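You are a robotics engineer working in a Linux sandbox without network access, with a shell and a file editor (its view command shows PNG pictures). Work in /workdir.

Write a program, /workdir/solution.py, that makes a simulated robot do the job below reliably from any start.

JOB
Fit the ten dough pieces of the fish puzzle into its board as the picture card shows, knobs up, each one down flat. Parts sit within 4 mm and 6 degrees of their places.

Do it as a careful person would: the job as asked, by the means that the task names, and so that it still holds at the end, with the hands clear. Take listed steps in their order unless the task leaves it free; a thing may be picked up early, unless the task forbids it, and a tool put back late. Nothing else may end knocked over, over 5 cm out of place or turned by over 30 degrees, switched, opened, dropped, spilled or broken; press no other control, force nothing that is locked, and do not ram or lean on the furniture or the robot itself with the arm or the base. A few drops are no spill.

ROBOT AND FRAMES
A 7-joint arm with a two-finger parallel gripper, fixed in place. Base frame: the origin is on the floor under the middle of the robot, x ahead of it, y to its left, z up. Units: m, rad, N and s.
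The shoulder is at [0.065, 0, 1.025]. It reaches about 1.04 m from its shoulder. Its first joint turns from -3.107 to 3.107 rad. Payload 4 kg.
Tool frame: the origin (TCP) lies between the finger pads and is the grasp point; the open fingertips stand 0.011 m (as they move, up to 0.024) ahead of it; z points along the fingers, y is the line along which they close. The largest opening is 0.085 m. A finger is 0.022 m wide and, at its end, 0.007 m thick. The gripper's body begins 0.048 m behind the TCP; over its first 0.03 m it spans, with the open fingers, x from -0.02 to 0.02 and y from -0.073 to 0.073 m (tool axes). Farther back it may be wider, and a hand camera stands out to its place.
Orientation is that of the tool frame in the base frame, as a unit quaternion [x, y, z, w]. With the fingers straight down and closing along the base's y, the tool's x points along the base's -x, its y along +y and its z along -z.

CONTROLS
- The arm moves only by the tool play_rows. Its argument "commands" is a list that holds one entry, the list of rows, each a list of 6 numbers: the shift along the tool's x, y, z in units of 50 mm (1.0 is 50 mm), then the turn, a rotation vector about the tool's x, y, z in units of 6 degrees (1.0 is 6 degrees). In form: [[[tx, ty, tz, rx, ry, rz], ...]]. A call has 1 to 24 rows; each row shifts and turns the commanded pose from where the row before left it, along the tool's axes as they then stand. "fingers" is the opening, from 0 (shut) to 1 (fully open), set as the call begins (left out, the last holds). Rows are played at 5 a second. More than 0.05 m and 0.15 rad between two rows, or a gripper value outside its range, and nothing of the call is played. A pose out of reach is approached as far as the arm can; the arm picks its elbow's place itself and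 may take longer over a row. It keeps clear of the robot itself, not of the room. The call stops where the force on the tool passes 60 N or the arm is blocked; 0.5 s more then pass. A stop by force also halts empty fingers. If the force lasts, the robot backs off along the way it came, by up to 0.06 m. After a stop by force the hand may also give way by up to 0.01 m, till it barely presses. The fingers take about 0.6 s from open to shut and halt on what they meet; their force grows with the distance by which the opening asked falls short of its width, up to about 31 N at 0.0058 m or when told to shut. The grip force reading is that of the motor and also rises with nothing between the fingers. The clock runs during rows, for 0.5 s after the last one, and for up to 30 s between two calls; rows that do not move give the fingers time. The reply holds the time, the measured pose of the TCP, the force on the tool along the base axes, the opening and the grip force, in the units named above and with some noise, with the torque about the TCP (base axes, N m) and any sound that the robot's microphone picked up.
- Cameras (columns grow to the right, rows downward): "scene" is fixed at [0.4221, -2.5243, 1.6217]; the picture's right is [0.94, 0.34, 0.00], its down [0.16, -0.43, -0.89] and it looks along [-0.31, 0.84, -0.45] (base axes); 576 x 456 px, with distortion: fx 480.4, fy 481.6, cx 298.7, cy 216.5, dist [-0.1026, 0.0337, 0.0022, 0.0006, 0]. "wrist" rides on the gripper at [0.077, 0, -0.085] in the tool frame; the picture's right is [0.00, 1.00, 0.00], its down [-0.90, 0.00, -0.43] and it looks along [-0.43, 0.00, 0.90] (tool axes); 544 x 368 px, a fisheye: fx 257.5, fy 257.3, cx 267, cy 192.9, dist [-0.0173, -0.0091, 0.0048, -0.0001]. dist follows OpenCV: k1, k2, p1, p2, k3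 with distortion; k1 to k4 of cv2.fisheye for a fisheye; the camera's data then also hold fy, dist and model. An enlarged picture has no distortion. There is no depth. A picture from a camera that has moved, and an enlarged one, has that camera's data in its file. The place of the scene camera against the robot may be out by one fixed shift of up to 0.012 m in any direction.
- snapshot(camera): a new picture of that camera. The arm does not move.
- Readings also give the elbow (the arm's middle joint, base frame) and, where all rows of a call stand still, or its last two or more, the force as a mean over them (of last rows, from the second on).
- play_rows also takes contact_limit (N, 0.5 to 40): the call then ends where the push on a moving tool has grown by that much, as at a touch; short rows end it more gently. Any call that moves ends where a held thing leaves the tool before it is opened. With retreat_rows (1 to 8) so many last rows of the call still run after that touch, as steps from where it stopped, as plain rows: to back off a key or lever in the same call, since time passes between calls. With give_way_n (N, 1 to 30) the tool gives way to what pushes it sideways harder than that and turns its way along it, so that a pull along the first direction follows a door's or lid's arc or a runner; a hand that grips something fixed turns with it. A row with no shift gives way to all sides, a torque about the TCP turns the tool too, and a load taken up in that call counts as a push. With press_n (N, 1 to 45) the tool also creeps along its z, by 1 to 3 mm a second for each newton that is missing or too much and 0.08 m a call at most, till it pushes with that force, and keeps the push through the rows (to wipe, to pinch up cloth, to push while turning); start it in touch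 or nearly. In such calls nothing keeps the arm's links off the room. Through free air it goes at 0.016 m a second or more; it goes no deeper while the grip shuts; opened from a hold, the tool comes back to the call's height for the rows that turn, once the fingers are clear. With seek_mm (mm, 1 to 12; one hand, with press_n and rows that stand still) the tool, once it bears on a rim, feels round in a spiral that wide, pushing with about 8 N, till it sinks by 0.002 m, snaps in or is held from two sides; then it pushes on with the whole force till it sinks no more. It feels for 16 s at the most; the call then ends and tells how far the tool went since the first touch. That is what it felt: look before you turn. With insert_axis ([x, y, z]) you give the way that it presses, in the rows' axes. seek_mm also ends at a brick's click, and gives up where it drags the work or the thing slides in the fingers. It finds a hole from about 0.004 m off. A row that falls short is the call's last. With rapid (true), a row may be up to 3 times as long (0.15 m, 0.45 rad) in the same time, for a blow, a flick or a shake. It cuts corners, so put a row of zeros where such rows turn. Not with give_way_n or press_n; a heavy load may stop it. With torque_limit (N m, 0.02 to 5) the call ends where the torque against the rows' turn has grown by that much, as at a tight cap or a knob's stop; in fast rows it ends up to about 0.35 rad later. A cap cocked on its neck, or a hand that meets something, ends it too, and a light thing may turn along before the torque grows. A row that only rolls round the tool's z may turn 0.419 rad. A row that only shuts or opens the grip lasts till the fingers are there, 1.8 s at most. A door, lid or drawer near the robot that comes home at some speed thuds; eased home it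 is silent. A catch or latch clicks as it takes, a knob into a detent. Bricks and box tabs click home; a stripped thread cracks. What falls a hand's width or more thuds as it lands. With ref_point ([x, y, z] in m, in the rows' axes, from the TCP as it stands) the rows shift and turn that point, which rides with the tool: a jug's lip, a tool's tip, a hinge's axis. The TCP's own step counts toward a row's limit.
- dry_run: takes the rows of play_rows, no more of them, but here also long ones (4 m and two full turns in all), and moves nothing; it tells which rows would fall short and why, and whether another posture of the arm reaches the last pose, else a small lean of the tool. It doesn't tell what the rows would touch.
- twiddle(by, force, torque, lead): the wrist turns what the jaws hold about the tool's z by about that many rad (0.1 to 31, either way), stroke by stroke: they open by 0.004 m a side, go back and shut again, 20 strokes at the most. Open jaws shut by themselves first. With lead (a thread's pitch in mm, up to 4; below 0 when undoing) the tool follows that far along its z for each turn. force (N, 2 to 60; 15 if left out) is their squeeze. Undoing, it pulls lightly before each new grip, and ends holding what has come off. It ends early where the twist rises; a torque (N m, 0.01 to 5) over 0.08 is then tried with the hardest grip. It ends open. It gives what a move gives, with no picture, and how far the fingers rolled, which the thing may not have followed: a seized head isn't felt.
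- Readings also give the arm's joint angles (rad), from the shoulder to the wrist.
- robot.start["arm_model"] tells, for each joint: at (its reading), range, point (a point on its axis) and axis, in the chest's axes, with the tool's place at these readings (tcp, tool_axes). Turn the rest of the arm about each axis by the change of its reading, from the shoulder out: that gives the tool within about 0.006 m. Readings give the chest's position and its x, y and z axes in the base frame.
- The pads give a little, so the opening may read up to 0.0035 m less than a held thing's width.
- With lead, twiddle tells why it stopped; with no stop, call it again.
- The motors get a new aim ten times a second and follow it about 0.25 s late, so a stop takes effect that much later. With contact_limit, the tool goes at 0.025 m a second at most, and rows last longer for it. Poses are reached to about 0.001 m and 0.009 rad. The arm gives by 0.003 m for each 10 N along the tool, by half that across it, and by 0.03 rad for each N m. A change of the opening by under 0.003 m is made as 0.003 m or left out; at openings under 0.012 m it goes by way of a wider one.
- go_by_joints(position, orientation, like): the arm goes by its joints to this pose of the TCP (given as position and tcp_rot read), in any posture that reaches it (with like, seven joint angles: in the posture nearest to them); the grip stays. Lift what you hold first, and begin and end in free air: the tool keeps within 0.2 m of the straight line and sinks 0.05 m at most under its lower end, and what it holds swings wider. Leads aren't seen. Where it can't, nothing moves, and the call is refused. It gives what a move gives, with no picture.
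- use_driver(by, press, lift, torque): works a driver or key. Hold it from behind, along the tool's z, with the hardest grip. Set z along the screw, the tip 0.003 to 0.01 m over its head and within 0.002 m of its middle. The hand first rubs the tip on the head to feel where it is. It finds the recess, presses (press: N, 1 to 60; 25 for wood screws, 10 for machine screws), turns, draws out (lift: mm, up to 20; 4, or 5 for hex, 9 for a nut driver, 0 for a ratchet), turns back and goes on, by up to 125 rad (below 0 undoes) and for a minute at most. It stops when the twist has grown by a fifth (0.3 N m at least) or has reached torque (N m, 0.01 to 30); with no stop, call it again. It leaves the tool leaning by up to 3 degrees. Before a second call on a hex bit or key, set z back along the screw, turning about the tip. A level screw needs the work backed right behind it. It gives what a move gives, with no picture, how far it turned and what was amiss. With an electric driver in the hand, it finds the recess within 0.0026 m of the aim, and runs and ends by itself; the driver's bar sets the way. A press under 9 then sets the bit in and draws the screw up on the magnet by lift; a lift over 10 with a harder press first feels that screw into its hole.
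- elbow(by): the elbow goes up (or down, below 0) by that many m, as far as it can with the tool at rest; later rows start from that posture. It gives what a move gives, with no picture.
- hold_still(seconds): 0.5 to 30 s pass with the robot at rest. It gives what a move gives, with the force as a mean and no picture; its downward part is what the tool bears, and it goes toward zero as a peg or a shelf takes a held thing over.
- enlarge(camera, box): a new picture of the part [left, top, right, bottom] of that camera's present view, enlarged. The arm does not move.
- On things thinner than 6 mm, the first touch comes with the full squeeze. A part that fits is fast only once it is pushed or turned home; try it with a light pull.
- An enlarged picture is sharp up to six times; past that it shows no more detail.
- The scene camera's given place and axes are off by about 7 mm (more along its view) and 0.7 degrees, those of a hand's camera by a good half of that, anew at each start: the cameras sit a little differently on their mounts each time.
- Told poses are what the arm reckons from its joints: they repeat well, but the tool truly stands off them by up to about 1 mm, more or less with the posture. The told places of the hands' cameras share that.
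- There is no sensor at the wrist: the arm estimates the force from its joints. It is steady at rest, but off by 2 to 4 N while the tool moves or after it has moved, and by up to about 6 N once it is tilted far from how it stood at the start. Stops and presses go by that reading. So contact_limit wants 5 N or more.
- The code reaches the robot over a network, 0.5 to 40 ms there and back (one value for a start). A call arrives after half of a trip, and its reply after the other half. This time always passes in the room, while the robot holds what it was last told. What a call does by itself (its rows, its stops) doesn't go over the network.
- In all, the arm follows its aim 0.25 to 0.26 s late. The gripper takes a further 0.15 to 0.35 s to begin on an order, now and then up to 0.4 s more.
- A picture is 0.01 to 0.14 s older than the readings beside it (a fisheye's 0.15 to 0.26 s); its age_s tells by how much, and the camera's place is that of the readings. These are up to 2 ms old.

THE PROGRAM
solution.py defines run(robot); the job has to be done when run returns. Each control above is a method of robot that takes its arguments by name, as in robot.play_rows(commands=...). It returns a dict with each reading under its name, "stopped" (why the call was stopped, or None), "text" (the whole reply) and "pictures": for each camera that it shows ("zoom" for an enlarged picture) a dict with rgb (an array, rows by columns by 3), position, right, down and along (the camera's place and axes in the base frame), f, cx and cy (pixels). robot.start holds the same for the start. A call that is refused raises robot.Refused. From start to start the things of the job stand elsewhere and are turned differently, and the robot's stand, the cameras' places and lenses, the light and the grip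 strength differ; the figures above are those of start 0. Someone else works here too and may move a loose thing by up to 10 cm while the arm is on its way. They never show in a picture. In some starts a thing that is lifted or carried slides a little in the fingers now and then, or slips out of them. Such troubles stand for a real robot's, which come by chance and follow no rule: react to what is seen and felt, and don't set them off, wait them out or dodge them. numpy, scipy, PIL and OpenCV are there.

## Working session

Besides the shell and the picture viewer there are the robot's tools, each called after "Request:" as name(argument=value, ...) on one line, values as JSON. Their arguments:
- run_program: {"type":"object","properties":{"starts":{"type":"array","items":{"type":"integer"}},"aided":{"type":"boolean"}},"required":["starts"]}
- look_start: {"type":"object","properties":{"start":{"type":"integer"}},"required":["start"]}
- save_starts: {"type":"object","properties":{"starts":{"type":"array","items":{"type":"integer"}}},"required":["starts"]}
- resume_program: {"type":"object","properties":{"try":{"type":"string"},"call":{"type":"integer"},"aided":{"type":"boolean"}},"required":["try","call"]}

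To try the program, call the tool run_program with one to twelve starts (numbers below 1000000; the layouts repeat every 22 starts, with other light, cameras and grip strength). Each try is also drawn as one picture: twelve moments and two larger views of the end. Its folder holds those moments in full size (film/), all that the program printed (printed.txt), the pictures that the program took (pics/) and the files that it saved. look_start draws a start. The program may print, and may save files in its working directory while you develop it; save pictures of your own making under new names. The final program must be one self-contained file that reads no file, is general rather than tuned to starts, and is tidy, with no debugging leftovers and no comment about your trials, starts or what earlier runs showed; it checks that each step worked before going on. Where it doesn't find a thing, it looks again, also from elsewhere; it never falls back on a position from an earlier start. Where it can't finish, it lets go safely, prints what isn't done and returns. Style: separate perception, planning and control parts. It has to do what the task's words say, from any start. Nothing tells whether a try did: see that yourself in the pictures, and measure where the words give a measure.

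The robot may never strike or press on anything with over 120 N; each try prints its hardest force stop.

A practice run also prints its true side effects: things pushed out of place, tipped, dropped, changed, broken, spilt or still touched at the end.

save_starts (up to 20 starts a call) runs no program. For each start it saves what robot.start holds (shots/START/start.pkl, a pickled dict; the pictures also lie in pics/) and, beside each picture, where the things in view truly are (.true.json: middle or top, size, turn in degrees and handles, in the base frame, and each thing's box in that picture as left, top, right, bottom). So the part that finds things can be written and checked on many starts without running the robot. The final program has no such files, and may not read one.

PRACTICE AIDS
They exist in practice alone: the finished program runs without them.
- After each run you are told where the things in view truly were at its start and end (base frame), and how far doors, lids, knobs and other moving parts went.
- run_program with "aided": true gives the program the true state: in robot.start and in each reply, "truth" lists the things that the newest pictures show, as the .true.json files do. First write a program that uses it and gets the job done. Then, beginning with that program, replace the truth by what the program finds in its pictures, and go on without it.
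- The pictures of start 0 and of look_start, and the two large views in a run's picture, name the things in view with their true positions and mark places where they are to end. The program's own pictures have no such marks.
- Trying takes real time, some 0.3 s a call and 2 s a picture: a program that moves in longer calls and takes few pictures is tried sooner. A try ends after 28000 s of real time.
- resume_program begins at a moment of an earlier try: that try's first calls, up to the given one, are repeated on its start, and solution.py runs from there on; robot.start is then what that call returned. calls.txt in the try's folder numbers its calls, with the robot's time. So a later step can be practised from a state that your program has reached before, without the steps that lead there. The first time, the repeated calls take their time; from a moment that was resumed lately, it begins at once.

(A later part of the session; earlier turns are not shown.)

```bash
cd /workdir; cat src/b1_view.py src/b2_chart.py
```

```text
# ======================================================================
# Perception
# ======================================================================

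# Each surface's place in the chroma plane, once the table is balanced to TABLE_RGB.
TABLE_RGB = np.array([160.0, 180.0, 140.0])
CHROMA = dict(
    table=(0.003, 0.056), white=(0.025, 0.033), wood=(0.12, 0.091), yellow=(0.21, 0.24),
    orange=(0.32, 0.175), red=(0.40, -0.012), pink=(0.21, -0.022), green=(-0.13, 0.24),
    blue=(-0.27, -0.11), purple=(0.035, -0.13))
LABEL = {name: number for number, name in enumerate(CHROMA)}


def classify(rgb):
    """The label of the surface whose colour is nearest, whatever the brightness."""
    rgb = rgb + np.float32(3)
    red, green, blue = np.moveaxis(rgb / rgb.sum(-1, keepdims=True), -1, 0)
    x, y = (red - (green + blue) / 2) * 0.8165, (green - blue) * 0.7071
    return np.argmin([(x - cx) ** 2 + (y - cy) ** 2 for cx, cy in CHROMA.values()], 0)


def table_balance(rgb):
    """Channel gains that give the pale green table top its reference colour."""
    pixels = cv2.blur(rgb, (5, 5)).reshape(-1, 3)[::3].astype(float)
    pixels = pixels[pixels.sum(1) > 200]
    red, green, blue = (pixels / pixels.sum(1, keepdims=True)).T
    greenness = green - (red + blue) / 2
    pale = (abs(red - blue) < 0.16) & (greenness < 0.12)
    typical = np.percentile(greenness[pale], 94)
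    return TABLE_RGB / np.median(pixels[pale & (abs(greenness - typical) < 0.012)], 0)


def camera_pose(picture):
    """Where the robot reckons its camera to be."""
    left, _, right = np.linalg.svd(np.c_[picture["right"], picture["down"], picture["along"]])
    return frame(picture["position"], left @ right)


def project(lens, pose, points):
    """Pixels of base-frame points, for a fisheye or an enlarged picture."""
    x, y, z = np.moveaxis((points - pose[:3, 3]) @ pose[:3, :3], -1, 0)
    if lens.get("model") == "fisheye":
        radius = np.hypot(x, y) + 1e-12
        angle = np.minimum(np.arctan2(radius, z), 1.5)
        scale = angle * np.polyval([*lens["dist"][::-1], 1], angle ** 2) / radius
    else:
        scale = 1 / np.maximum(z, 1e-6)
    return np.stack([lens["cx"] + lens["f"] * scale * x,
                     lens["cy"] + lens.get("fy", lens["f"]) * scale * y], -1)


def prism(pose, outline, bottom, top):
    """The bounding planes, in the base frame, of a convex outline drawn up between two heights."""
    normals = edge_normals(outline)
    planes = np.r_[np.c_[normals, np.zeros(len(normals)), -(normals * outline).sum(1)],
                   [(0, 0, 1, -top), (0, 0, -1, bottom)]]
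    return planes @ np.linalg.inv(pose)


def piece_solids(piece, pose):
    """What a piece hides, a little generously."""
    return [prism(pose, grown(piece.outline, 0.5 * MM), 0, PIECE_TOP + 0.5 * MM), knob_solid(pose)]


def knob_solid(pose):
    return prism(pose, rectangle((KNOB_RADIUS, KNOB_RADIUS)), PIECE_TOP, KNOB_TOP)


def finger_solids(tool, opening):
    """What the fingers hide: each one's tip, its backing and its links, as outlines in (y, z)."""
    y = opening / 2 - 0.7 * MM
    tip = FINGERTIP + 0.3 * MM - 2 * opening ** 2
    parts = (
        (11.5 * MM, [(y, tip - 0.040), (y + 0.0085, tip - 0.040), (y + 0.0085, tip), (y, tip)]),
        (8 * MM, [(y + 0.003, tip - 0.06), (y + 0.0205, tip - 0.06), (y + 0.016, tip - 0.0135),
                  (y + 0.012, tip - 0.0085), (y + 0.003, tip - 0.0085)]),
        (14 * MM, [(y + 0.003, -0.09), (0.075, -0.09), (0.068, -0.05), (y + 0.022, tip - 0.040),
                   (y + 0.003, tip - 0.037)]))
    solids = [prism(tool, rectangle((0.03, 0.06)), -0.12, -0.065)]
    for side in (1, -1):
        axes = frame(axes=np.array([(0, 0, side), (side, 0, 0), (0, 1, 0)]))
        solids += [prism(tool @ axes, np.array(outline), -half, half) for half, outline in parts]
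    return solids


class View:
    """A colour-balanced picture with the corrected pose of its camera."""

    def __init__(self, picture, gains, mount, tool, opening):
        self.lens = picture
        self.rgb = picture["rgb"] * gains.astype(np.float32)
        self.told = camera_pose(picture)
        self.pose = self.told @ mount
        self.eye = self.pose[:3, 3]
        self.tool = tool
        self.fingers = finger_solids(tool, opening)

    def pixels(self, points):
        return project(self.lens, self.pose, points)

    def inside(self, pixels):
        height, width = self.rgb.shape[:2]
        u, v = np.moveaxis(pixels, -1, 0)
        within = (u > 1) & (v > 1) & (u < width - 2) & (v < height - 2)
        if self.lens.get("model") == "fisheye":
            within &= np.hypot(u - self.lens["cx"], v - self.lens["cy"]) < 0.98 * self.lens["f"]
        return within

    def sample(self, pixels):
        return cv2.remap(self.rgb, pixels.astype(np.float32), None, cv2.INTER_LINEAR,
                         borderMode=cv2.BORDER_REPLICATE)

    def hidden(self, points, solids=()):
        """Which points lie behind the fingers or one of the convex solids."""
        behind = np.zeros(len(points), bool)
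        for planes in [*self.fingers, *solids]:
            depth = points @ planes[:, :3].T + planes[:, 3]
            rate = (self.eye - points) @ planes[:, :3].T
            crossing = -depth / np.where(abs(rate) < 1e-12, 1e-12, rate)
            enter = np.where(rate < 0, crossing, 0).max(1)
            leave = np.where(rate >= 0, crossing, 1).min(1)
            behind |= np.maximum(enter, 0) < np.minimum(leave, 1)
        return behind

    def sunken(self, points, board):
        """Which points lie behind the board."""
        inverse = np.linalg.inv(board)
        local, eye = carry_points(inverse, points), carry_points(inverse, self.eye)
        share = (BOARD_TOP + 0.5 * MM - local[:, 2]) / (eye[2] - local[:, 2])
        exits = (local + share[:, None] * (eye - local))[:, :2]
        return (share > 0.01) & (abs(exits) < BOARD_HALF).all(1) & (depth_in(RECESS, exits) < 0.3 * MM)


def find_edges(view, centres, outward, colour, reach, grain):
    """Where a colour ends along lines in a picture.

    The lines run through `centres` along `outward`, `reach` pixels either way; `grain` is
    the pixels to a millimetre.  Returns the offsets along the lines and which of them are good.
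    """
    step = max(0.5, 0.12 * grain)
    side = int(max(2.5, 0.9 * grain) / step)
    half = int(reach / step) + 2 * side
    offsets = np.arange(-half, half + 1) * step
    lines = centres[:, None] + offsets[:, None] * outward[:, None]
    along = 0.5 * grain * outward[:, None, ::-1] * (1, -1)
    rgb = sum(view.sample(lines + shift * along) for shift in (-1, 0, 1)) / 3
    own = classify(rgb) == LABEL[colour]

    # The rough place is where most of the colour lies inside and least outside.
    score = np.cumsum(np.where(own, 1.0, -1.0), 1) - 0.2 * abs(offsets) / step
    rough = score[:, 2 * side:-2 * side].argmax(1) + 2 * side
    rows = np.arange(len(rough))[:, None]
    strip = rough[:, None] + np.arange(-2 * side, 2 * side + 1)
    rgb, own = rgb[rows, strip], own[rows, strip]
    good = (own[:, :2 * side].mean(1) > 0.6) & (own[:, 2 * side + 1:].mean(1) < 0.4)
    good &= view.inside(lines[rows, strip]).all(1)

    # The exact place is the steepest fall of a signal that ignores shade on the outer surface.
    inner, outer = rgb[:, :side].mean(1), rgb[:, -side:].mean(1)
    backdrop = unit(outer) * np.clip(np.linalg.norm(outer, axis=1, keepdims=True) / 60, 0, 1)
    signal = (rgb * unit(inner - (inner * backdrop).sum(1, keepdims=True) * backdrop)[:, None]).sum(2)
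    fall = -gaussian_filter1d(signal, max(0.8 / step, side / 4), axis=1, order=1, mode="nearest")
    peak = fall[:, side:-side].argmax(1) + side
    before, top, after = fall[rows, peak[:, None] + (-1, 0, 1)].T
    good &= (top >= before) & (top >= after) & (top * side > 2)
    between = np.clip(0.5 * (before - after) / np.minimum(before - 2 * top + after, -1e-9), -1, 1)
    return offsets[rough] + (peak - 2 * side + between) * step, good


def silhouette(rim, eye):
    """Of each pair of rim points, the one that the eye sees farther out."""
    slope = ((eye - rim.upper) * rim.normals).sum(1) / (eye[2] - rim.upper[:, 2])
    drop = rim.lower - rim.upper
    side_seen = (drop * rim.normals).sum(1) > slope * drop[:, 2]
    return np.where(side_seen[:, None], rim.lower, rim.upper)


class Trace:
    """The edges of a colour that one view shows near a solid's silhouette."""

    def __init__(self, view, rim, colour, pose, obscured, reach):
        local = silhouette(rim, carry_points(np.linalg.inv(pose), view.eye))
        points = carry_points(pose, local)
        pixels = view.pixels(points)
        out = rim.normals @ np.linalg.inv(pose[:3, :3])
        along = unit(view.pixels(points + MM * np.cross(pose[:3, 2], out)) - pixels)
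        outward = along[:, ::-1] * (1, -1)
        grain = ((view.pixels(points + MM * unit(out)) - pixels) * outward).sum(1)
        outward, grain = outward * np.sign(grain)[:, None], abs(grain)
        seen = view.inside(pixels) & (grain > 0.05) & ~obscured(view, points + 0.8 * MM * out)
        used, offsets, typical = np.flatnonzero(seen), np.zeros(0), 1.0
        if len(used):
            typical = np.median(grain[used])
            offsets, good = find_edges(view, pixels[used], outward[used], colour, reach / MM * typical, typical)
            used, offsets = used[good], offsets[good]
        self.view, self.expected = view, seen.sum()
        self.local, self.outward, self.grain = local[used], outward[used], grain[used]
        self.edges = pixels[used] + offsets[:, None] * self.outward
        # Errors along one edge go together, so a single sample counts for little.
        self.noise = np.full(len(used), max(0.5, 0.8 / typical) * MM)
        self.tolerance = np.full(len(used), max(0.25 * MM, 0.35 / typical * MM, 0.12 * reach))

    def misses(self, pose):
        moved = self.view.pixels(carry_points(pose, self.local))
        return ((moved - self.edges) * self.outward).sum(1) / self.grain * MM


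# support: the share of the outline in view that lies on an edge; length: how many samples do.
Fit = namedtuple("Fit", "pose params covariance support length")


def fit_outline(views, rim, colour, build, spread, obscured, reaches):
    """Fits a solid's silhouette to the edges of its colour.

    `build` turns parameters into the solid's pose, `spread` is how far each parameter may be
    from zero, `obscured` tells which points a view can't see, and `reaches` are the shrinking
    distances (mm) within which edges are sought.
    """
    spread = np.array(spread, float) + 1e-7
    params = np.zeros(len(spread))
    failed = Fit(build(params), params, np.diag(spread ** 2), 0.0, 0)
    for reach in reaches:
        traces = [Trace(view, rim, colour, build(params), obscured, reach * MM) for view in views]
        noise = np.concatenate([trace.noise for trace in traces])
        tolerance = np.concatenate([trace.tolerance for trace in traces])
        if len(noise) < 8:
            return failed

        def misses(trial):
            return np.concatenate([trace.misses(build(trial)) for trace in traces])

        miss = misses(params)
        slopes = np.array([misses(params + 1e-5 * axis) - miss for axis in np.eye(len(params))]).T / 1e-5
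        for slack in (4, 2, 1.4, 1, 1):
            weights = 1 / (1 + (miss / (slack * tolerance)) ** 2) ** 2 / noise ** 2
            information = (slopes.T * weights) @ slopes + np.diag(spread ** -2)
            params = params - np.linalg.solve(information, slopes.T @ (weights * miss) + params / spread ** 2)
            miss = misses(params)
    agreeing = int((abs(miss) < 1.8 * tolerance).sum())
    support = agreeing / sum(trace.expected for trace in traces)
    return Fit(build(params), params, np.linalg.inv(information), support, agreeing)


def solve_mount(views, fits):
    """The correction of the camera's mount and the board's pose that make several fits agree.

    Also returns how well they do, in units of the expected error.
    """
    arm_error = np.diag([0.3 * MM] * 3 + [0.001] * 3) ** 2
    weights = [np.linalg.cholesky(np.linalg.inv(fit.covariance + arm_error)).T for fit in fits]
    seen = [np.linalg.inv(view.pose) @ fit.pose for view, fit in zip(views, fits)]

    def errors(x):
        mount, board = nudged(np.eye(4), x[:6]), flat(*x[6:])
        misfits = [weight @ difference(view.told @ mount @ pose, board)
                   for view, pose, weight in zip(views, seen, weights)]
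        return np.r_[np.concatenate(misfits), x[:3] / (4 * MM), x[3:6] / 0.007, (x[8] - TABLE_HEIGHT) / (2 * MM)]

    first = fits[0].pose
    solution = least_squares(errors, np.r_[np.zeros(6), first[:3, 3], yaw_of(first)], x_scale=MM)
    return nudged(np.eye(4), solution.x[:6]), flat(*solution.x[6:]), np.sqrt(np.mean(solution.fun ** 2))


class Camera:
    """Takes the wrist pictures.  It holds the colour balance and the correction of the mount."""

    def __init__(self, robot, opening):
        self.robot, self.opening = robot, opening
        self.first = robot.start["pictures"]["wrist"]
        self.in_tool = np.linalg.inv(tool_pose(robot.start)) @ camera_pose(self.first)
        self.gains = table_balance(self.first["rgb"])
        self.mount = np.eye(4)

    def view(self, picture):
        tool = camera_pose(picture) @ np.linalg.inv(self.in_tool)
        return View(picture, self.gains, self.mount, tool, self.opening())

    def wide(self, rebalance=False):
        picture = self.robot.snapshot(camera="wrist")["pictures"]["wrist"]
        if rebalance:
            self.gains = table_balance(picture["rgb"])
        return self.view(picture)

    def close(self, tool, point, radius):
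        """An enlarged view of a level disc."""
        angles = np.linspace(0, 2 * np.pi, 16)
        circle = point + radius * np.c_[np.cos(angles), np.sin(angles), np.zeros(16)]
        pixels = project(self.first, tool @ self.in_tool @ self.mount, circle)
        size = np.array(self.first["rgb"].shape[1::-1])
        low = np.clip(pixels.min(0), 0, size - 24)
        high = np.clip(pixels.max(0), low + 24, size)
        reply = self.robot.enlarge(camera="wrist", box=[int(side) for side in (*low, *high)])
        return self.view(reply["pictures"]["zoom"])


class Chart:
    """The colour labels of one or more views, laid out on a square of a level plane; -1 is unseen."""

    def __init__(self, views, centre, half, cell, solids=()):
        self.cell = cell
        steps = np.arange(-half, half + cell / 2, cell)
        x, y = np.meshgrid(centre[0] + steps, centre[1] + steps)
        self.points = np.stack([x, y, np.full_like(x, centre[2])], -1)
        self.labels = np.full(x.shape, -1)
        for view in views:
            pixels = view.pixels(self.points)
            fresh = view.inside(pixels) & (self.labels < 0)
            fresh[fresh] = ~view.hidden(self.points[fresh], solids)
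            self.labels[fresh] = classify(cv2.GaussianBlur(view.sample(pixels), (0, 0), 0.7))[fresh]

    def patches(self, colour, least_area, bridge):
        """The points of each connected patch of a colour, largest first.

        Gaps of up to `bridge` cells are closed; if that is negative, such necks are cut.
        """
        mask = cv2.morphologyEx(np.uint8(self.labels == LABEL[colour]),
                                cv2.MORPH_CLOSE if bridge > 0 else cv2.MORPH_OPEN, np.ones((abs(bridge),) * 2))
        _, numbers, stats, _ = cv2.connectedComponentsWithStats(mask, connectivity=4)
        areas = stats[1:, cv2.CC_STAT_AREA] * self.cell ** 2
        return [self.points[numbers == k + 1] for k in np.argsort(-areas) if areas[k] > least_area]

    def match(self, stencil, yaw):
        """The score (-1 to 1) and the pose of the place where a stencil fits best.

        The stencil lists, for each colour, polygons painted one over the other with
        1 (is that colour), -1 (is not) or 0 (may be either).
        """
        rotation = turn(yaw * UP)[:2, :2]
        total, weight = 0, 0
        for colour, polygons in stencil.items():
            polygons = [(outline @ rotation.T / self.cell, sign) for outline, sign in polygons]
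            half = int(max(abs(outline).max() for outline, _ in polygons)) + 1
            kernel = np.zeros((2 * half + 1,) * 2, np.float32)
            for outline, sign in polygons:
                cv2.fillPoly(kernel, [np.int32(np.round((outline + half) * 16))], sign, shift=4)
            evidence = np.float32(2 * (self.labels == LABEL[colour]) - 1 + (self.labels < 0))
            total = total + cv2.filter2D(evidence, -1, kernel, borderType=cv2.BORDER_CONSTANT)
            weight += abs(kernel).sum()
        best = np.unravel_index(total.argmax(), total.shape)
        return Match(total[best] / weight, flat(*self.points[best], yaw))


Match = namedtuple("Match", "score pose")
Table = namedtuple("Table", "pose half")


def best_of(matches):
    return max(matches, key=lambda match: match.score, default=Match(-1.0, None))


def strip(left, right, near, far):
    return np.array([(left, near), (right, near), (right, far), (left, far)])


BOARD_STENCIL = dict(
    wood=[(rectangle(BOARD_HALF), 1), (RECESS, -1)],
    table=[(grown(rectangle(BOARD_HALF), 0.02), 1), (grown(rectangle(BOARD_HALF), 0.004), 0)])
CARD_STENCIL = dict(
    white=[(strip(-0.168, 0.168, 0.001, 0.010), 1)],
    wood=[(strip(-0.145, 0.145, 0.022, 0.032), 1)],
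    table=[(strip(-0.19, 0.19, -0.012, 0.012), 1), (strip(-0.174, 0.174, -0.003, 0.02), 0)])


def find_table(views, centre, shoulder):
    """The part of the table top that is in view, with its y axis pointing away from the robot."""
    patches = Chart(views, centre, 0.8, 5 * MM).patches("table", 0.02, bridge=-5)
    if not patches:
        return None
    middle, size, angle = cv2.minAreaRect(np.float32(np.concatenate(patches)[:, :2]))
    away = np.arctan2(*(middle - shoulder[:2])[::-1])
    quarters = round(wrap(away - np.pi / 2 - angle * DEG) / (np.pi / 2))
    half = np.roll(size, quarters) / 2
    return Table(flat(*middle, centre[2], angle * DEG + quarters * np.pi / 2), half)


def find_card(view, table):
    """The middle of the card's lower edge, where it stands on the table."""
    chart = Chart([view], table.pose[:3, 3], 0.5, 4 * MM)
    match = best_of(chart.match(CARD_STENCIL, yaw_of(table.pose) + yaw) for yaw in np.arange(-30, 31, 2) * DEG)
    return match.pose if match.score > 0.5 else None


def card_solid(card):
    leaning = card @ frame(axes=turn([-CARD_LEAN, 0, 0]))
    return prism(leaning, rectangle((CARD_HALF_WIDTH, 4 * MM)), 0, CARD_HEIGHT / np.cos(CARD_LEAN))


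def match_board(view, centre, half, yaws, solids):
    chart = Chart([view], centre + BOARD_TOP * UP, half, 5 * MM, solids)
    match = best_of(chart.match(BOARD_STENCIL, yaw) for yaw in yaws)
    return Match(match.score, nudged(match.pose, np.r_[-BOARD_TOP * UP, 0, 0, 0]))


def match_piece(view, outline, colour, around, solids):
    """The best fitting turns of a piece that lies level near a point, best first."""
    top = around + PIECE_TOP * UP
    chart = Chart([view], top, 0.07, 2 * MM, solids)
    parallax = (view.eye - top)[:2] / (view.eye - top)[2]
    matches = []
    for yaw in np.arange(0, 360, 5) * DEG:
        toward_eye = parallax @ turn(yaw * UP)[:2, :2]
        body = hull(outline, outline + PIECE_TOP * toward_eye)
        knob = rectangle((KNOB_RADIUS, KNOB_RADIUS))
        knob = hull(knob, knob - (KNOB_MIDDLE - PIECE_TOP) * toward_eye)
        stencil = [(grown(body, 7 * MM), -1), (grown(body, -chart.cell / 2), 1), (knob, 0)]
        score, pose = chart.match({colour: stencil}, yaw)
        matches.append(Match(score, flat(*pose[:2, 3], around[2], yaw)))
    peaks = [match for before, match, after in zip(matches[-1:] + matches, matches, matches[1:] + matches)
             if before.score <= match.score >= after.score]
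    return sorted(peaks, key=lambda match: -match.score)
```

```bash
cd /workdir; cat src/b3_scene.py
```

```text
# A piece as fitted to a picture: its pose, how it is squashed, and the fit itself.
Sighting = namedtuple("Sighting", "pose shape fit")
# The piece in the fingers: its pose in the tool frame and its shape there.
Hold = namedtuple("Hold", "piece pose shape")


def spread_of(shift, rise, lean, yaw, squashing=0.0):
    """Allowances for a piece's fit, from millimetres, degrees and a share of its width."""
    return np.r_[np.array([shift, shift, rise]) * MM, np.array([lean, lean, yaw]) * DEG, squashing]


class Scene:
    """What is known of the table and the things on it."""

    def __init__(self):
        self.height = TABLE_HEIGHT
        self.table = self.card = self.board = self.hold = None
        self.loose = {}     # poses in the base frame
        self.seated = {}    # poses in the board's frame
        self.shapes = {piece: np.eye(4) for piece in PIECES}
        self.pinched = {piece: np.zeros(3) for piece in PIECES}   # the last grip's line, in the piece's frame

    def missing(self):
        return [piece for piece in PIECES if piece not in self.loose and piece not in self.seated
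                and not (self.hold and self.hold.piece is piece)]

    def lying(self):
        """The pose in the base frame of each piece that is known and not held."""
        return {**self.loose, **{piece: self.board @ pose for piece, pose in self.seated.items()}}

    def forget(self, piece):
        self.loose.pop(piece, None)
        self.seated.pop(piece, None)

    def board_gap(self, point):
        """How far a point is from the board, seen from above."""
        local = carry_points(np.linalg.inv(self.board), point)[:2]
        return np.linalg.norm(np.maximum(abs(local) - BOARD_HALF, 0))

    def on_table(self, pose):
        return abs(pose[2, 3] - self.height) < 2.5 * MM and lean_of(pose) < 5 * DEG

    def solids(self, view, but=None):
        """All that may hide something in a view, apart from one piece."""
        bodies = {piece: pose @ self.shapes[piece] for piece, pose in self.lying().items()}
        if self.hold:
            bodies[self.hold.piece] = view.tool @ self.hold.pose @ self.hold.shape
        solids = [solid for piece, pose in bodies.items() if piece is not but
                  for solid in piece_solids(piece, pose)]
        return solids + self.card_solids()

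    def card_solids(self):
        return [] if self.card is None else [card_solid(self.card)]

    # ---- the board ----

    def fit_board(self, view, guess, shift, rise, reaches):
        """The board near a guess; `shift` and `rise` (mm) say how far off that may be."""
        level = flat(*guess[:2, 3], self.height, yaw_of(guess))
        spread = np.array([shift, shift, rise, 3 * rise, 3 * rise, 5 * shift]) * MM
        solids = self.solids(view)
        return fit_outline([view], BOARD_RIM, "wood", lambda step: nudged(level, step), spread,
                           lambda _, points: view.hidden(points, solids), reaches)

    def track_board(self, view):
        """Updates the board from a view; false if it isn't where it was."""
        fit = self.fit_board(view, self.board, 1.5, 0.7, (4, 2, 1))
        print("   board", np.round(difference(fit.pose, self.board) * K, 2), round(fit.support, 2), fit.length)  #D
        if fit.support < 0.5 or fit.length < 25:
            return False
        self.board = fit.pose
        return True

    def find_board(self, view):
        """Searches a wide view for the board."""
        known, self.seated = self.seated, {}
        centre = np.r_[self.table.pose[:2, 3], self.height]
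        match = match_board(view, centre, 0.5, np.arange(0, 360, 5) * DEG, self.solids(view))
        self.seated, before, self.board = known, self.board, match.pose
        fit = self.fit_board(view, match.pose, 12, 2, (16, 10, 5, 3, 2))
        print("   find board", round(match.score, 2), round(fit.support, 2), fit.length)  #D
        found = match.score > 0.25 and fit.support > 0.55 and fit.length > 120
        self.board = fit.pose if found else before
        return found

    # ---- the pieces ----

    def fit_piece(self, views, piece, pose, shape, spread, reaches):
        """A piece near a pose.  It shifts and turns about its knob, along the hand's level axes."""
        axes, knob = hand_axes(views[0].tool), knob_of(pose)
        narrower = squash(self.pinched[piece], 1.0)

        def rigid(params):
            return (frame(knob + axes @ params[:3], turn(axes @ params[3:6])) @ frame(-knob)) @ pose

        solids = {view: self.solids(view, but=piece) + [knob_solid(pose)] for view in views}

        def obscured(view, points):
            return view.hidden(points, solids[view]) | view.sunken(points, self.board)

        fit = fit_outline(views, piece.rim, piece.colour,
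                          lambda params: rigid(params) @ (shape + params[6] * narrower), spread, obscured, reaches)
        return Sighting(rigid(fit.params), shape + fit.params[6] * narrower, fit)

    def leads(self, view, colour, centre, half, cell):
        """The middles of the patches of a colour on the table that no known piece explains."""
        chart = Chart([view], np.r_[centre[:2], self.height + PIECE_TOP], half, cell, self.card_solids())
        known = [prism(pose, grown(piece.outline, 4 * MM), -5 * MM, PIECE_TOP + 4 * MM)
                 for piece, pose in self.lying().items() if piece.colour == colour]
        middles = []
        for patch in chart.patches(colour, 2e-4, bridge=3):
            patch = patch[~view.hidden(patch, known)]
            if len(patch) * cell ** 2 > 2e-4:
                local = carry_points(np.linalg.inv(self.table.pose), patch.mean(0))
                if (abs(local[:2]) < self.table.half + 0.01).all():
                    middles.append(patch.mean(0))
        return middles

    def guesses(self, view, colour, point):
        """The likely pieces and level poses for a patch of colour whose top is at a point."""
        for piece in PIECES:
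            if piece.colour == colour and piece not in self.seated:
                outline = carry_outline(self.shapes[piece], piece.outline)
                matches = match_piece(view, outline, colour, point - PIECE_TOP * UP, self.card_solids())
                for match in matches[:4]:
                    if match.score > max(0.2, matches[0].score - 0.15):
                        yield piece, match.pose

    def accept(self, sightings, views):
        """Records the best of some sightings if it shows most of a piece's outline."""
        def quality(entry):
            piece, sighting = entry
            return sighting.fit.length / (len(views) * len(piece.rim.upper)), sighting.fit.support

        sightings = sorted(sightings, key=lambda entry: -sum(quality(entry)))
        print("   accept", [(e[0].name, round(yaw_of(e[1].pose) / DEG), *np.round(quality(e), 2).tolist()) for e in sightings[:3]])  #D
        if not sightings:
            return None
        covered, support = quality(sightings[0])
        if support < 0.75 or covered < (0.65 if len(views) == 1 else 0.3):
            return None
        piece, sighting = sightings[0]
        self.record(piece, sighting)
        return piece

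    def identify(self, view, colour, point):
        """Finds which piece lies flat on the table at a point, and how."""
        return self.accept([
            (piece, self.fit_piece([view], piece, pose, self.shapes[piece], spread_of(4, 0, 0, 8, 0.03), (5, 3, 1.5)))
            for piece, pose in self.guesses(view, colour, point)], [view])

    def triangulate(self, views, colour, point):
        """Finds which piece lies at a point, at any height and lean; the first view is from above."""
        sightings = []
        eye = views[0].eye
        for rise in np.array([0, 10, 20, 30]) * MM:
            top = point + (eye - point) * rise / (eye - point)[2]
            for piece, pose in self.guesses(views[0], colour, top):
                sightings.append((piece, self.fit_piece(
                    views, piece, pose, self.shapes[piece], spread_of(5, 8, 15, 10, 0.02), (10, 7, 5, 3, 2, 1.5))))
        return self.accept(sightings, views)

    def record(self, piece, sighting):
        """Notes a piece as seated if it is down flat in its place, and else as loose."""
        self.forget(piece)
        pose, self.shapes[piece] = sighting.pose, sighting.shape
        local = np.linalg.inv(self.board) @ pose
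        distance, angle = piece.offset(local)
        down = abs(local[2, 3] - RECESS_FLOOR) < 1.8 * MM and lean_of(local) < 3.5 * DEG
        if down and distance < 3 * MM and angle < 4.5 * DEG:
            self.seated[piece] = flat(*local[:2, 3], RECESS_FLOOR, yaw_of(local))
        elif self.on_table(pose):
            self.loose[piece] = flat(*pose[:2, 3], self.height, yaw_of(pose))
        else:
            self.loose[piece] = pose

    def track_loose(self, view, piece, shift):
        """Updates a loose piece that may be `shift` mm off; false if it isn't there."""
        sighting = self.fit_piece([view], piece, self.loose[piece], self.shapes[piece],
                                  spread_of(shift, 0, 0, 1.5 * shift), (2.5 * shift, shift + 1, 2, 1))
        print("   loose", show(sighting))  #D
        if sighting.fit.support < 0.7 or sighting.fit.length < 25:
            return False
        self.loose[piece] = sighting.pose
        return True

    def track_seated(self, view):
        """Updates the seated pieces that a view shows well."""
        for piece, pose in self.seated.items():
            sighting = self.fit_piece([view], piece, self.board @ pose, self.shapes[piece],
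                                      spread_of(0.3, 0, 0, 0.4), (1.5, 1))
            if sighting.fit.support > 0.7 and sighting.fit.length > 25:
                print("   neighbour", piece.name, show(sighting))  #D
                self.seated[piece] = np.linalg.inv(self.board) @ sighting.pose

    def take_hold(self, view, piece):
        """Measures a piece that has just been pinched and still rests where it lay."""
        pose = self.loose[piece]
        self.pinched[piece] = view.tool[:3, 1] @ pose[:3, :3]
        shape = self.shapes[piece] + squash(self.pinched[piece], GRIP_SQUASH)
        sighting = self.fit_piece([view], piece, pose, shape, spread_of(1.5, 0.2, 0.3, 3, 0.05), (5, 3, 2, 1))
        print("   pinched", show(sighting))  #D
        if sighting.fit.support < 0.6 or sighting.fit.length < 20:
            return False
        self.forget(piece)
        self.hold = Hold(piece, np.linalg.inv(view.tool) @ sighting.pose, sighting.shape)
        return True

    def track_hold(self, view):
        """Updates the held piece.  Returns how far its rim has moved in the fingers, or None if unseen."""
        piece, pose = self.hold.piece, view.tool @ self.hold.pose
        sighting = self.fit_piece([view], piece, pose, self.hold.shape, spread_of(0.3, 0, 0, 0.6, 0.015), (2, 1))
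        print("   held", show(sighting))  #D
        shift = np.linalg.norm(sighting.fit.params[:2])
        if sighting.fit.support < 0.8 or shift > 0.5 * MM:
            sliding = np.r_[np.array([3, 0.4, 3]) * MM, np.array([3, 10, 4]) * DEG, 0.02]
            sighting = self.fit_piece([view], piece, pose, self.hold.shape, sliding, (10, 6, 3, 2, 1))
            print("   slid", show(sighting))  #D
        if sighting.fit.support < 0.6 or sighting.fit.length < 15:
            return None
        self.hold = Hold(piece, np.linalg.inv(view.tool) @ sighting.pose, sighting.shape)
        moved = carry_points(sighting.pose, piece.rim.upper) - carry_points(pose, piece.rim.upper)
        return np.linalg.norm(moved, axis=1).max()

    def confirm(self, view, piece, pose):
        """Measures a piece that should lie flat at a pose, from above; false if it doesn't."""
        self.forget(piece)
        sighting = self.fit_piece([view], piece, pose, self.shapes[piece], spread_of(2, 0, 0, 3, 0.03), (6, 3, 2, 1))
        print("   confirm", piece.name, show(sighting))  #D
        if sighting.fit.support < 0.8 or sighting.fit.length < 0.3 * len(piece.rim.upper):
            return False
        self.record(piece, sighting)
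        return True
```

```bash
cd /workdir; cat src/c_planning.py; cat src/z_dev.py
```

```text
# ======================================================================
# Planning
# ======================================================================

TRAVEL_RISE = 85 * MM    # of the grip point over the table, empty or with a piece
SPOT_HEIGHT = 35 * MM    # over a knob, for the last look at it
HOVER = 15.5 * MM        # of a piece over its seat, just clear of its neighbours


class Stance(namedtuple("Stance", "point yaw tilt")):
    """A hand pose, given by the point where a held knob's middle is.

    The camera sits on the side opposite to `yaw`.  A positive `tilt` about the
    closing axis points the fingers toward the camera's side and leaves the pads upright.
    """

    def pose(self):
        ahead = np.array([np.cos(self.yaw), np.sin(self.yaw), 0])
        axes = np.c_[-ahead, np.cross(UP, ahead), -UP] @ turn([0, self.tilt, 0])
        # The lowest corner of the fingertips stays a fixed way under the knob's middle.
        across = -4 * MM * np.clip(self.tilt / (20 * DEG), -1, 1)
        corner = (FINGER_HALF_WIDTH - abs(across)) * abs(np.sin(self.tilt))
        depth = (9.5 * MM - corner) / np.cos(self.tilt)
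        return frame(self.point - axes @ [across, 0, FINGERTIP - depth], axes)

    def at(self, point):
        return self._replace(point=np.array(point, float))

    def raised(self, by):
        return self.at(self.point + by * UP)

    def level(self, z):
        return self.at([*self.point[:2], z])

    def toward(self, other, share):
        return Stance(*(a + share * (b - a) for a, b in zip(self, other)))

    def bringing(self, local, target):
        """The stance turned the same way that has a point of the tool frame at a target."""
        return self.at(self.point + target - carry_points(self.pose(), local))

    def moving(self, held, goal):
        """The stance that takes a held piece from its present pose to a level one."""
        hand = self.pose()
        up = held[:3, 2] @ hand_axes(hand)
        tilt = self.tilt - np.arctan2(up[0], up[2])
        turned = Stance(self.point, self.yaw + wrap(yaw_of(goal) - yaw_of(held)), tilt)
        return turned.bringing((np.linalg.inv(hand) @ held)[:3, 3], goal[:3, 3])


def best_seat(piece, shape, scene):
    """The pose in the board's frame that leaves a held piece the most room on all sides."""
    own = hull(piece.outline, carry_outline(shape, piece.outline))
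    samples = np.concatenate([rim_samples(outline, 2 * MM, 4 * MM)[0] for outline in
                              (piece.outline, carry_outline(shape, piece.outline))])
    samples = samples[depth_in(own, samples) < 1.5 * MM]
    others = [carry_outline(scene.seated[other] @ scene.shapes[other] if other in scene.seated else other.place,
                            other.outline) for other in PIECES if other is not piece]

    def pose_at(x):
        return nudged(piece.place, np.array([x[0], x[1], 0, 0, 0, x[2] / piece.radius]) * MM)

    def crowding(x):
        points = carry_outline(pose_at(x), samples)
        room = np.min([depth_in(RECESS, points)] + [-depth_in(other, points) for other in others], 0)
        return np.r_[np.exp(-room / MM), 0.2 * x]

    def slopes(x):
        return np.array([crowding(x + 0.01 * axis) - crowding(x - 0.01 * axis) for axis in np.eye(3)]).T / 0.02

    return pose_at(least_squares(crowding, np.zeros(3), slopes, bounds=(-1.5, 1.5), xtol=0.01, max_nfev=10).x)


def bulge(piece, direction):
    """How far a piece stands out of its own outline when it is squashed along a direction."""
    squashed = carry_outline(np.eye(4) + squash(direction, GRIP_SQUASH), piece.outline)
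    return max(-depth_in(piece.outline, rim_samples(squashed, 2 * MM, 0.1 * piece.radius)[0]).min(), 0)


# One carry: its cost, the stances at both ends, and the pose on the table it ends at (None: the seat).
Carry = namedtuple("Carry", "cost start end stopover")


class Planner:
    """Chooses hand poses and ways that the arm reaches, clear of the room and the card."""

    TILTS = np.array([-10, 0, 8, 16, 24, 32, 40, 48, 55]) * DEG
    YAWS = np.arange(0, 360, 10) * DEG
    SEAT_TILT = 33 * DEG     # beyond it the fingers would meet the neighbours' knobs

    def __init__(self, start, scene, camera_in_tool):
        model = start["arm_model"]
        points = np.array(model["point"])
        self.shoulder = points[1] + start["chest position"]
        self.upper_arm = np.linalg.norm(points[3] - points[1])
        self.forearm = np.linalg.norm(points[5] - points[3])
        self.hand = np.linalg.norm(model["tcp"] - points[5])
        self.scene = scene
        self.eye = camera_in_tool[:3, 3]

    # ---- the arm's reach ----

    def azimuth(self, point):
        return np.arctan2(*(point - self.shoulder)[1::-1])

    def radius(self, point):
        return np.linalg.norm((point - self.shoulder)[:2])

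    def around(self, azimuth, radius, z):
        return np.r_[self.shoulder[:2] + radius * np.array([np.cos(azimuth), np.sin(azimuth)]), z]

    def unwound(self, point, yaw):
        """The same direction, counted so that the last joint stays inside its range."""
        middle = self.azimuth(point) - np.pi
        return middle + wrap(yaw - middle)

    def facing(self, point, turned=0.0, tilt=0.0):
        """A stance with the camera on the far side, or turned away from that by an angle."""
        return Stance(np.array(point, float), self.azimuth(point) - np.pi + turned, tilt)

    def stance_of(self, pose):
        """The stance nearest to a tool pose."""
        ahead = hand_axes(pose)[:, 0]
        yaw = self.unwound(pose[:3, 3], np.arctan2(ahead[1], ahead[0]))
        tilt = np.arctan2(-pose[:3, 2] @ ahead, -pose[2, 2])
        return Stance(np.zeros(3), yaw, tilt).bringing(np.zeros(3), pose[:3, 3])

    def raised_elbow(self, pose):
        """The wrist and the highest place of the elbow for a tool pose."""
        wrist = pose[:3, 3] - self.hand * pose[:3, 2]
        span = np.linalg.norm(wrist - self.shoulder)
        along = (wrist - self.shoulder) / span
        foot = (span ** 2 + self.upper_arm ** 2 - self.forearm ** 2) / (2 * span)
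        rise = np.sqrt(max(self.upper_arm ** 2 - foot ** 2, 0))
        return wrist, self.shoulder + foot * along + rise * unit(UP - along[2] * along)

    def card_room(self, points):
        """How far points are from the card and the space behind it."""
        if self.scene.card is None:
            return np.ones(len(points))
        x, y, z = carry_points(np.linalg.inv(self.scene.card), points).T
        before = z * np.sin(CARD_LEAN) - y * np.cos(CARD_LEAN)
        return np.max([abs(x) - CARD_HALF_WIDTH, z - CARD_HEIGHT, before], 0)

    def clearance(self, pose):
        """The least room between the hand and the card or what may stand beside and behind the table."""
        centres, table = carry_points(pose, HAND[:, :3]), self.scene.table
        room = self.card_room(centres)
        if table is not None:
            x, y, _ = carry_points(np.linalg.inv(table.pose), centres).T
            room = np.minimum(room, np.minimum(table.half[0] - abs(x), table.half[1] - y) + 15 * MM)
        return (room - HAND[:, 3]).min()

    def strain(self, stance):
        """How awkward a stance is; infinite where it is out of reach or too near to something."""
        pose = stance.pose()
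        wrist, elbow = self.raised_elbow(pose)
        spare = self.upper_arm + self.forearm - np.linalg.norm(wrist - self.shoulder)
        if not 0.014 < spare < 0.44:
            return np.inf
        forearm, fingers = unit(wrist - elbow), pose[:3, 2]
        bend = np.arccos(forearm @ fingers)
        hinge = unit(np.cross(fingers, forearm))
        roll = np.arctan2(-np.cross(hinge, pose[:3, 1]) @ fingers, hinge @ pose[:3, 1])
        plain_roll = np.pi + stance.yaw - self.azimuth(wrist)
        roll = abs(plain_roll + wrap(roll - plain_roll))
        room = self.clearance(pose)
        if roll > 2.75 or not 0.15 < bend < 1.9 or room < 0:
            return np.inf
        excess = np.array([(0.06 - spare) / 0.03, (roll - 2.0) / 0.5, (bend - 1.6) / 0.3,
                           (0.6 - bend) / 0.2, (0.04 - room) / 0.02])
        return (np.maximum(excess, 0) ** 2).sum()

    def route(self, start, end):
        """Waypoints from one stance to another along which the arm and a held piece have room."""
        ways = [[end], [start.at(end.point), end], [end.at(start.point), end]]
        table = self.scene.table
        centre = (start.point + end.point) / 2 if table is None else table.pose[:3, 3]
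        for radius in (0.52, 0.44, 0.6):
            for azimuth in (self.azimuth(centre), self.azimuth((start.point + end.point) / 2)):
                hub = self.around(azimuth, radius, max(start.point[2], end.point[2]))
                ways.append([start.at(hub), end.at(hub), end])
                ways.append([start.toward(end, 0.5).at(hub), end])
        allowed = max([cost for cost in map(self.strain, (start, end)) if np.isfinite(cost)], default=0)
        tightest = min(self.clearance(start.pose()), self.clearance(end.pose()), 0.02)
        needed = min(*self.card_room(np.array([start.point, end.point])), 0.07 if self.scene.hold else 0.04)

        def cost(way):
            legs = list(zip([start] + way, way))
            stances = [a.toward(b, share) for a, b in legs for share in np.linspace(0.1, 1, 10)]
            worst = min(max(map(self.strain, stances)) - allowed, 30)
            short = max(tightest - min(self.clearance(stance.pose()) for stance in stances),
                        needed - self.card_room(np.array([stance.point for stance in stances])).min())
            length = sum(np.linalg.norm(b.point - a.point) for a, b in legs)
            return max(worst, 0) + 2000 * max(short - 2 * MM, 0) + 3 * length + 0.2 * len(way)

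        best = (np.inf, None)
        for way in ways:
            best = min(best, (cost(way), way), key=lambda entry: entry[0])
            if best[0] < 3 * np.linalg.norm(end.point - start.point) + 0.6:
                break
        if best[0] > 8: print("   ROUTE cost", round(best[0], 1))  #D
        return best[1]

    # ---- looking ----

    def eased(self, stance):
        """The stance, or one nearer to the robot if it is awkward."""
        inward = -unit((stance.point - self.shoulder) * (1, 1, 0))
        return min((stance.at(stance.point + by * inward) for by in np.arange(0, 0.2, 0.01)),
                   key=lambda trial: self.strain(trial) + 30 * np.linalg.norm(trial.point - stance.point))

    def overviews(self, centre):
        """Stances from which the whole table is seen, the most useful ones first."""
        places = ((0, 0.52, 0.37, 0, 23), (-20, 0.5, 0.27, 0, 23), (0, 0.45, 0.32, 0, 0), (15, 0.5, 0.27, 0, 23),
                  (0, 0.42, 0.22, 90, 10), (0, 0.42, 0.22, -90, 10), (0, 0.65, 0.36, 0, 35))
        return [self.eased(self.facing(self.around(self.azimuth(centre) + aside * DEG, radius, TABLE_HEIGHT + rise),
                                       turned * DEG, tilt * DEG))
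                for aside, radius, rise, turned, tilt in places]

    def calibration_stances(self):
        """Stances over the board that differ in turn, tilt and height."""
        ways = ((0, 24, 0.16), (-90, 0, 0.14), (-90, 24, 0.2), (0, 0, 0.12), (90, 0, 0.2), (90, 24, 0.14))
        for turned, tilt, rise in ways:
            yield self.eased(self.facing(self.scene.board[:3, 3] + rise * UP, turned * DEG, tilt * DEG))

    def lookout(self, point, distance, like, slant=0.0):
        """A stance near to another whose camera sees a point past the fingers, at a slant from above."""
        sight = self.eye + distance * np.array([-np.sin(12 * DEG), 0, np.cos(12 * DEG)])
        wanted = 12 * DEG + slant
        trials = [Stance(point, self.unwound(point, like.yaw + by), tilt).bringing(sight, point)
                  for by in np.arange(0, 360, 20) * DEG for tilt in wanted + np.array([0, -10, 10, 20, 35]) * DEG]
        return min(trials, key=lambda trial: self.strain(trial) + ((trial.tilt - wanted) / (8 * DEG)) ** 2
                   + 0.5 * (trial.yaw - like.yaw) ** 2)

    # ---- carrying ----

    def grip_costs(self, pose, yaws):
        """The cost of working at a piece's pose for each yaw (rows) and tilt (columns)."""
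        point = knob_of(pose)
        costs = np.array([[self.strain(Stance(point, self.unwound(point, yaw), tilt))
                           for tilt in self.TILTS] for yaw in yaws])
        sideways = pose[1, 2] * np.cos(yaws) - pose[0, 2] * np.sin(yaws)
        return costs + ((self.TILTS - 18 * DEG) / (25 * DEG)) ** 2 + (sideways[:, None] / (5 * DEG)) ** 2

    def transfer(self, source, goal, costs, stopover=None):
        """The best carry from one pose to another, given the costs of the grips at the first."""
        start, end = knob_of(source), knob_of(goal)
        turned = self.YAWS + yaw_of(goal) - yaw_of(source)
        turning = self.unwound(end, turned) - self.unwound(start, self.YAWS)
        costs = costs + self.grip_costs(goal, turned) + 0.1 * turning[:, None] ** 2
        row, column = np.unravel_index(costs.argmin(), costs.shape)
        return Carry(costs[row, column], Stance(start, self.unwound(start, self.YAWS[row]), self.TILTS[column]),
                     Stance(end, self.unwound(end, turned[row]), self.TILTS[column]), stopover)

    def seating(self, piece, source, shunned=()):
        """The best carry of a piece into its seat.  Grips that are `shunned` (yaws on the piece) cost more."""
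        yaws = self.YAWS - yaw_of(source)
        bulges = np.array([bulge(piece, np.array([-np.sin(yaw), np.cos(yaw)])) for yaw in yaws])
        extra = (bulges / (0.6 * MM)) ** 2 + sum(1.5 * (abs(np.sin(yaws - yaw)) < 0.3) for yaw in shunned)
        costs = self.grip_costs(source, self.YAWS) + extra[:, None]
        costs[:, self.TILTS > self.SEAT_TILT] = np.inf
        return self.transfer(source, self.scene.board @ piece.place, costs)

    def free_spot(self, piece, near):
        """A bare place on the table, easy to reach and near a point, where a piece can be laid down."""
        scene = self.scene
        x, y = np.meshgrid(*(np.arange(-half, half, 0.02) + 0.1 for half in scene.table.half))
        local = np.c_[x.ravel(), y.ravel()]
        spots = at_height(carry_outline(scene.table.pose, local), scene.height)
        rooms = [(scene.table.half - abs(local)).min(1) - 0.02, self.card_room(spots) - 0.02,
                 [scene.board_gap(spot) for spot in spots]]
        rooms += [np.linalg.norm(spots - pose[:3, 3], axis=1) - other.radius
                  for other, pose in scene.loose.items() if other is not piece]
        short = np.maximum(piece.radius + 0.02 - np.min(rooms, 0), 0)
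        awkward = np.array([self.radius(spot) - 0.5 for spot in spots])
        costs = (short / 0.005) ** 2 + (awkward / 0.06) ** 2 + 4 * np.linalg.norm(spots - near, axis=1)
        return spots[costs.argmin()]

    def laying_down(self, piece, source):
        """The best carry of a piece to a free spot, from which it is then easy to seat."""
        spot = self.free_spot(piece, source[:3, 3])
        costs = self.grip_costs(source, self.YAWS)
        options = []
        for yaw in np.arange(0, 360, 60) * DEG:
            goal = flat(*spot, yaw_of(self.scene.board) + yaw)
            carry = self.transfer(source, goal, costs, goal)
            if np.isfinite(carry.cost):
                options.append(carry._replace(cost=carry.cost + min(self.seating(piece, goal).cost, 50)))
        return min(options, key=lambda carry: carry.cost, default=None)

    def setting_down(self, stance):
        """A stance near the present one and a pose on the table for the piece that is held."""
        held = stance.pose() @ self.scene.hold.pose
        spot = self.free_spot(self.scene.hold.piece, held[:3, 3])
        goals = [flat(*spot, yaw) for yaw in self.YAWS]
        ends = [stance.moving(held, goal) for goal in goals]
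        ends = [end._replace(yaw=self.unwound(spot, end.yaw)) for end in ends]
        return min(zip(ends, goals), key=lambda pair: self.strain(pair[0]) + 0.3 * (pair[0].yaw - stance.yaw) ** 2)

    def carry(self, piece, shunned):
        """The next carry of a loose piece: straight into its seat if that is easy, else by way of the table."""
        source = self.scene.loose[piece]
        options = [self.seating(piece, source, shunned)] if self.scene.on_table(source) else []
        if not options or options[0].cost > 9:
            detour = self.laying_down(piece, source)
            options += [detour._replace(cost=detour.cost + 5)] if detour else []
        best = min(options, key=lambda carry: carry.cost, default=None)
        return best if best and np.isfinite(best.cost) else None


import pickle, builtins, time, traceback
K = np.array([1e3, 1e3, 1e3, 57.3, 57.3, 57.3])
np.set_printoptions(precision=3, suppress=True, linewidth=200, legacy='1.25')
def show(s): return f"{np.round(s.fit.params*np.r_[K,100],2)} {s.fit.support:.2f} {s.fit.length}"
_LOG = []
_out = open('out.txt', 'w')
def print(*a, **k):
    builtins.print(*a, file=_out, flush=True)
    if not str(a[0]).startswith(('  ', 'CARRY')): builtins.print(*a)
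class Proxy:
    def __init__(s, robot): s.r = robot; s.start = robot.start; s.Refused = robot.Refused; s.n = 0; s.last = robot.start
    def __getattr__(s, name):
        def call(**kw):
            r = getattr(s.r, name)(**kw); s.n += 1
            if name in ('snapshot', 'enlarge'):
                sc = s.job.scene; ix = PIECES.index
                pic = dict(r['pictures']['wrist' if name == 'snapshot' else 'zoom']); pic['rgb'] = cv2.imencode('.png', pic['rgb'])[1]
                _LOG.append(dict(n=s.n, pic=pic, truth=r.get('truth'), grip=s.last['grip_width'], gf=s.last['grip_force'], tool=tool_pose(s.last), gains=s.job.camera.gains, mount=s.job.camera.mount,
                    tag=[f.name for f in traceback.extract_stack() if f.name not in ('call', 'close', 'wide', 'look', 'look_down')][-1],
                    scene=dict(height=sc.height, table=sc.table and tuple(sc.table), card=sc.card, board=sc.board, hold=sc.hold and (ix(sc.hold.piece), *sc.hold[1:]),
                               **{k: {ix(p): v for p, v in getattr(sc, k).items()} for k in ('loose', 'seated', 'shapes', 'pinched')})))
                print('  pic', len(_LOG) - 1, _LOG[-1]['tag'], 'call', s.n, 't', s.last['t'])
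            else: s.last = r
            return r
        return call
def run(robot):
    p = Proxy(robot); p.job = Job(p); t = time.time()
    try: p.job.run()
    finally:
        pickle.dump(_LOG, open('log.pkl', 'wb')); sc = p.job.scene
        builtins.print('calls', p.n, 'pics', len(_LOG), 'real %.0f' % (time.time() - t), 'attempts', list(p.job.attempts.values()))
        if sc.seated: builtins.print('worst offset', np.round(np.max([q.offset(v) for q, v in sc.seated.items()], 0) * [1e3, 57.3], 2))
```

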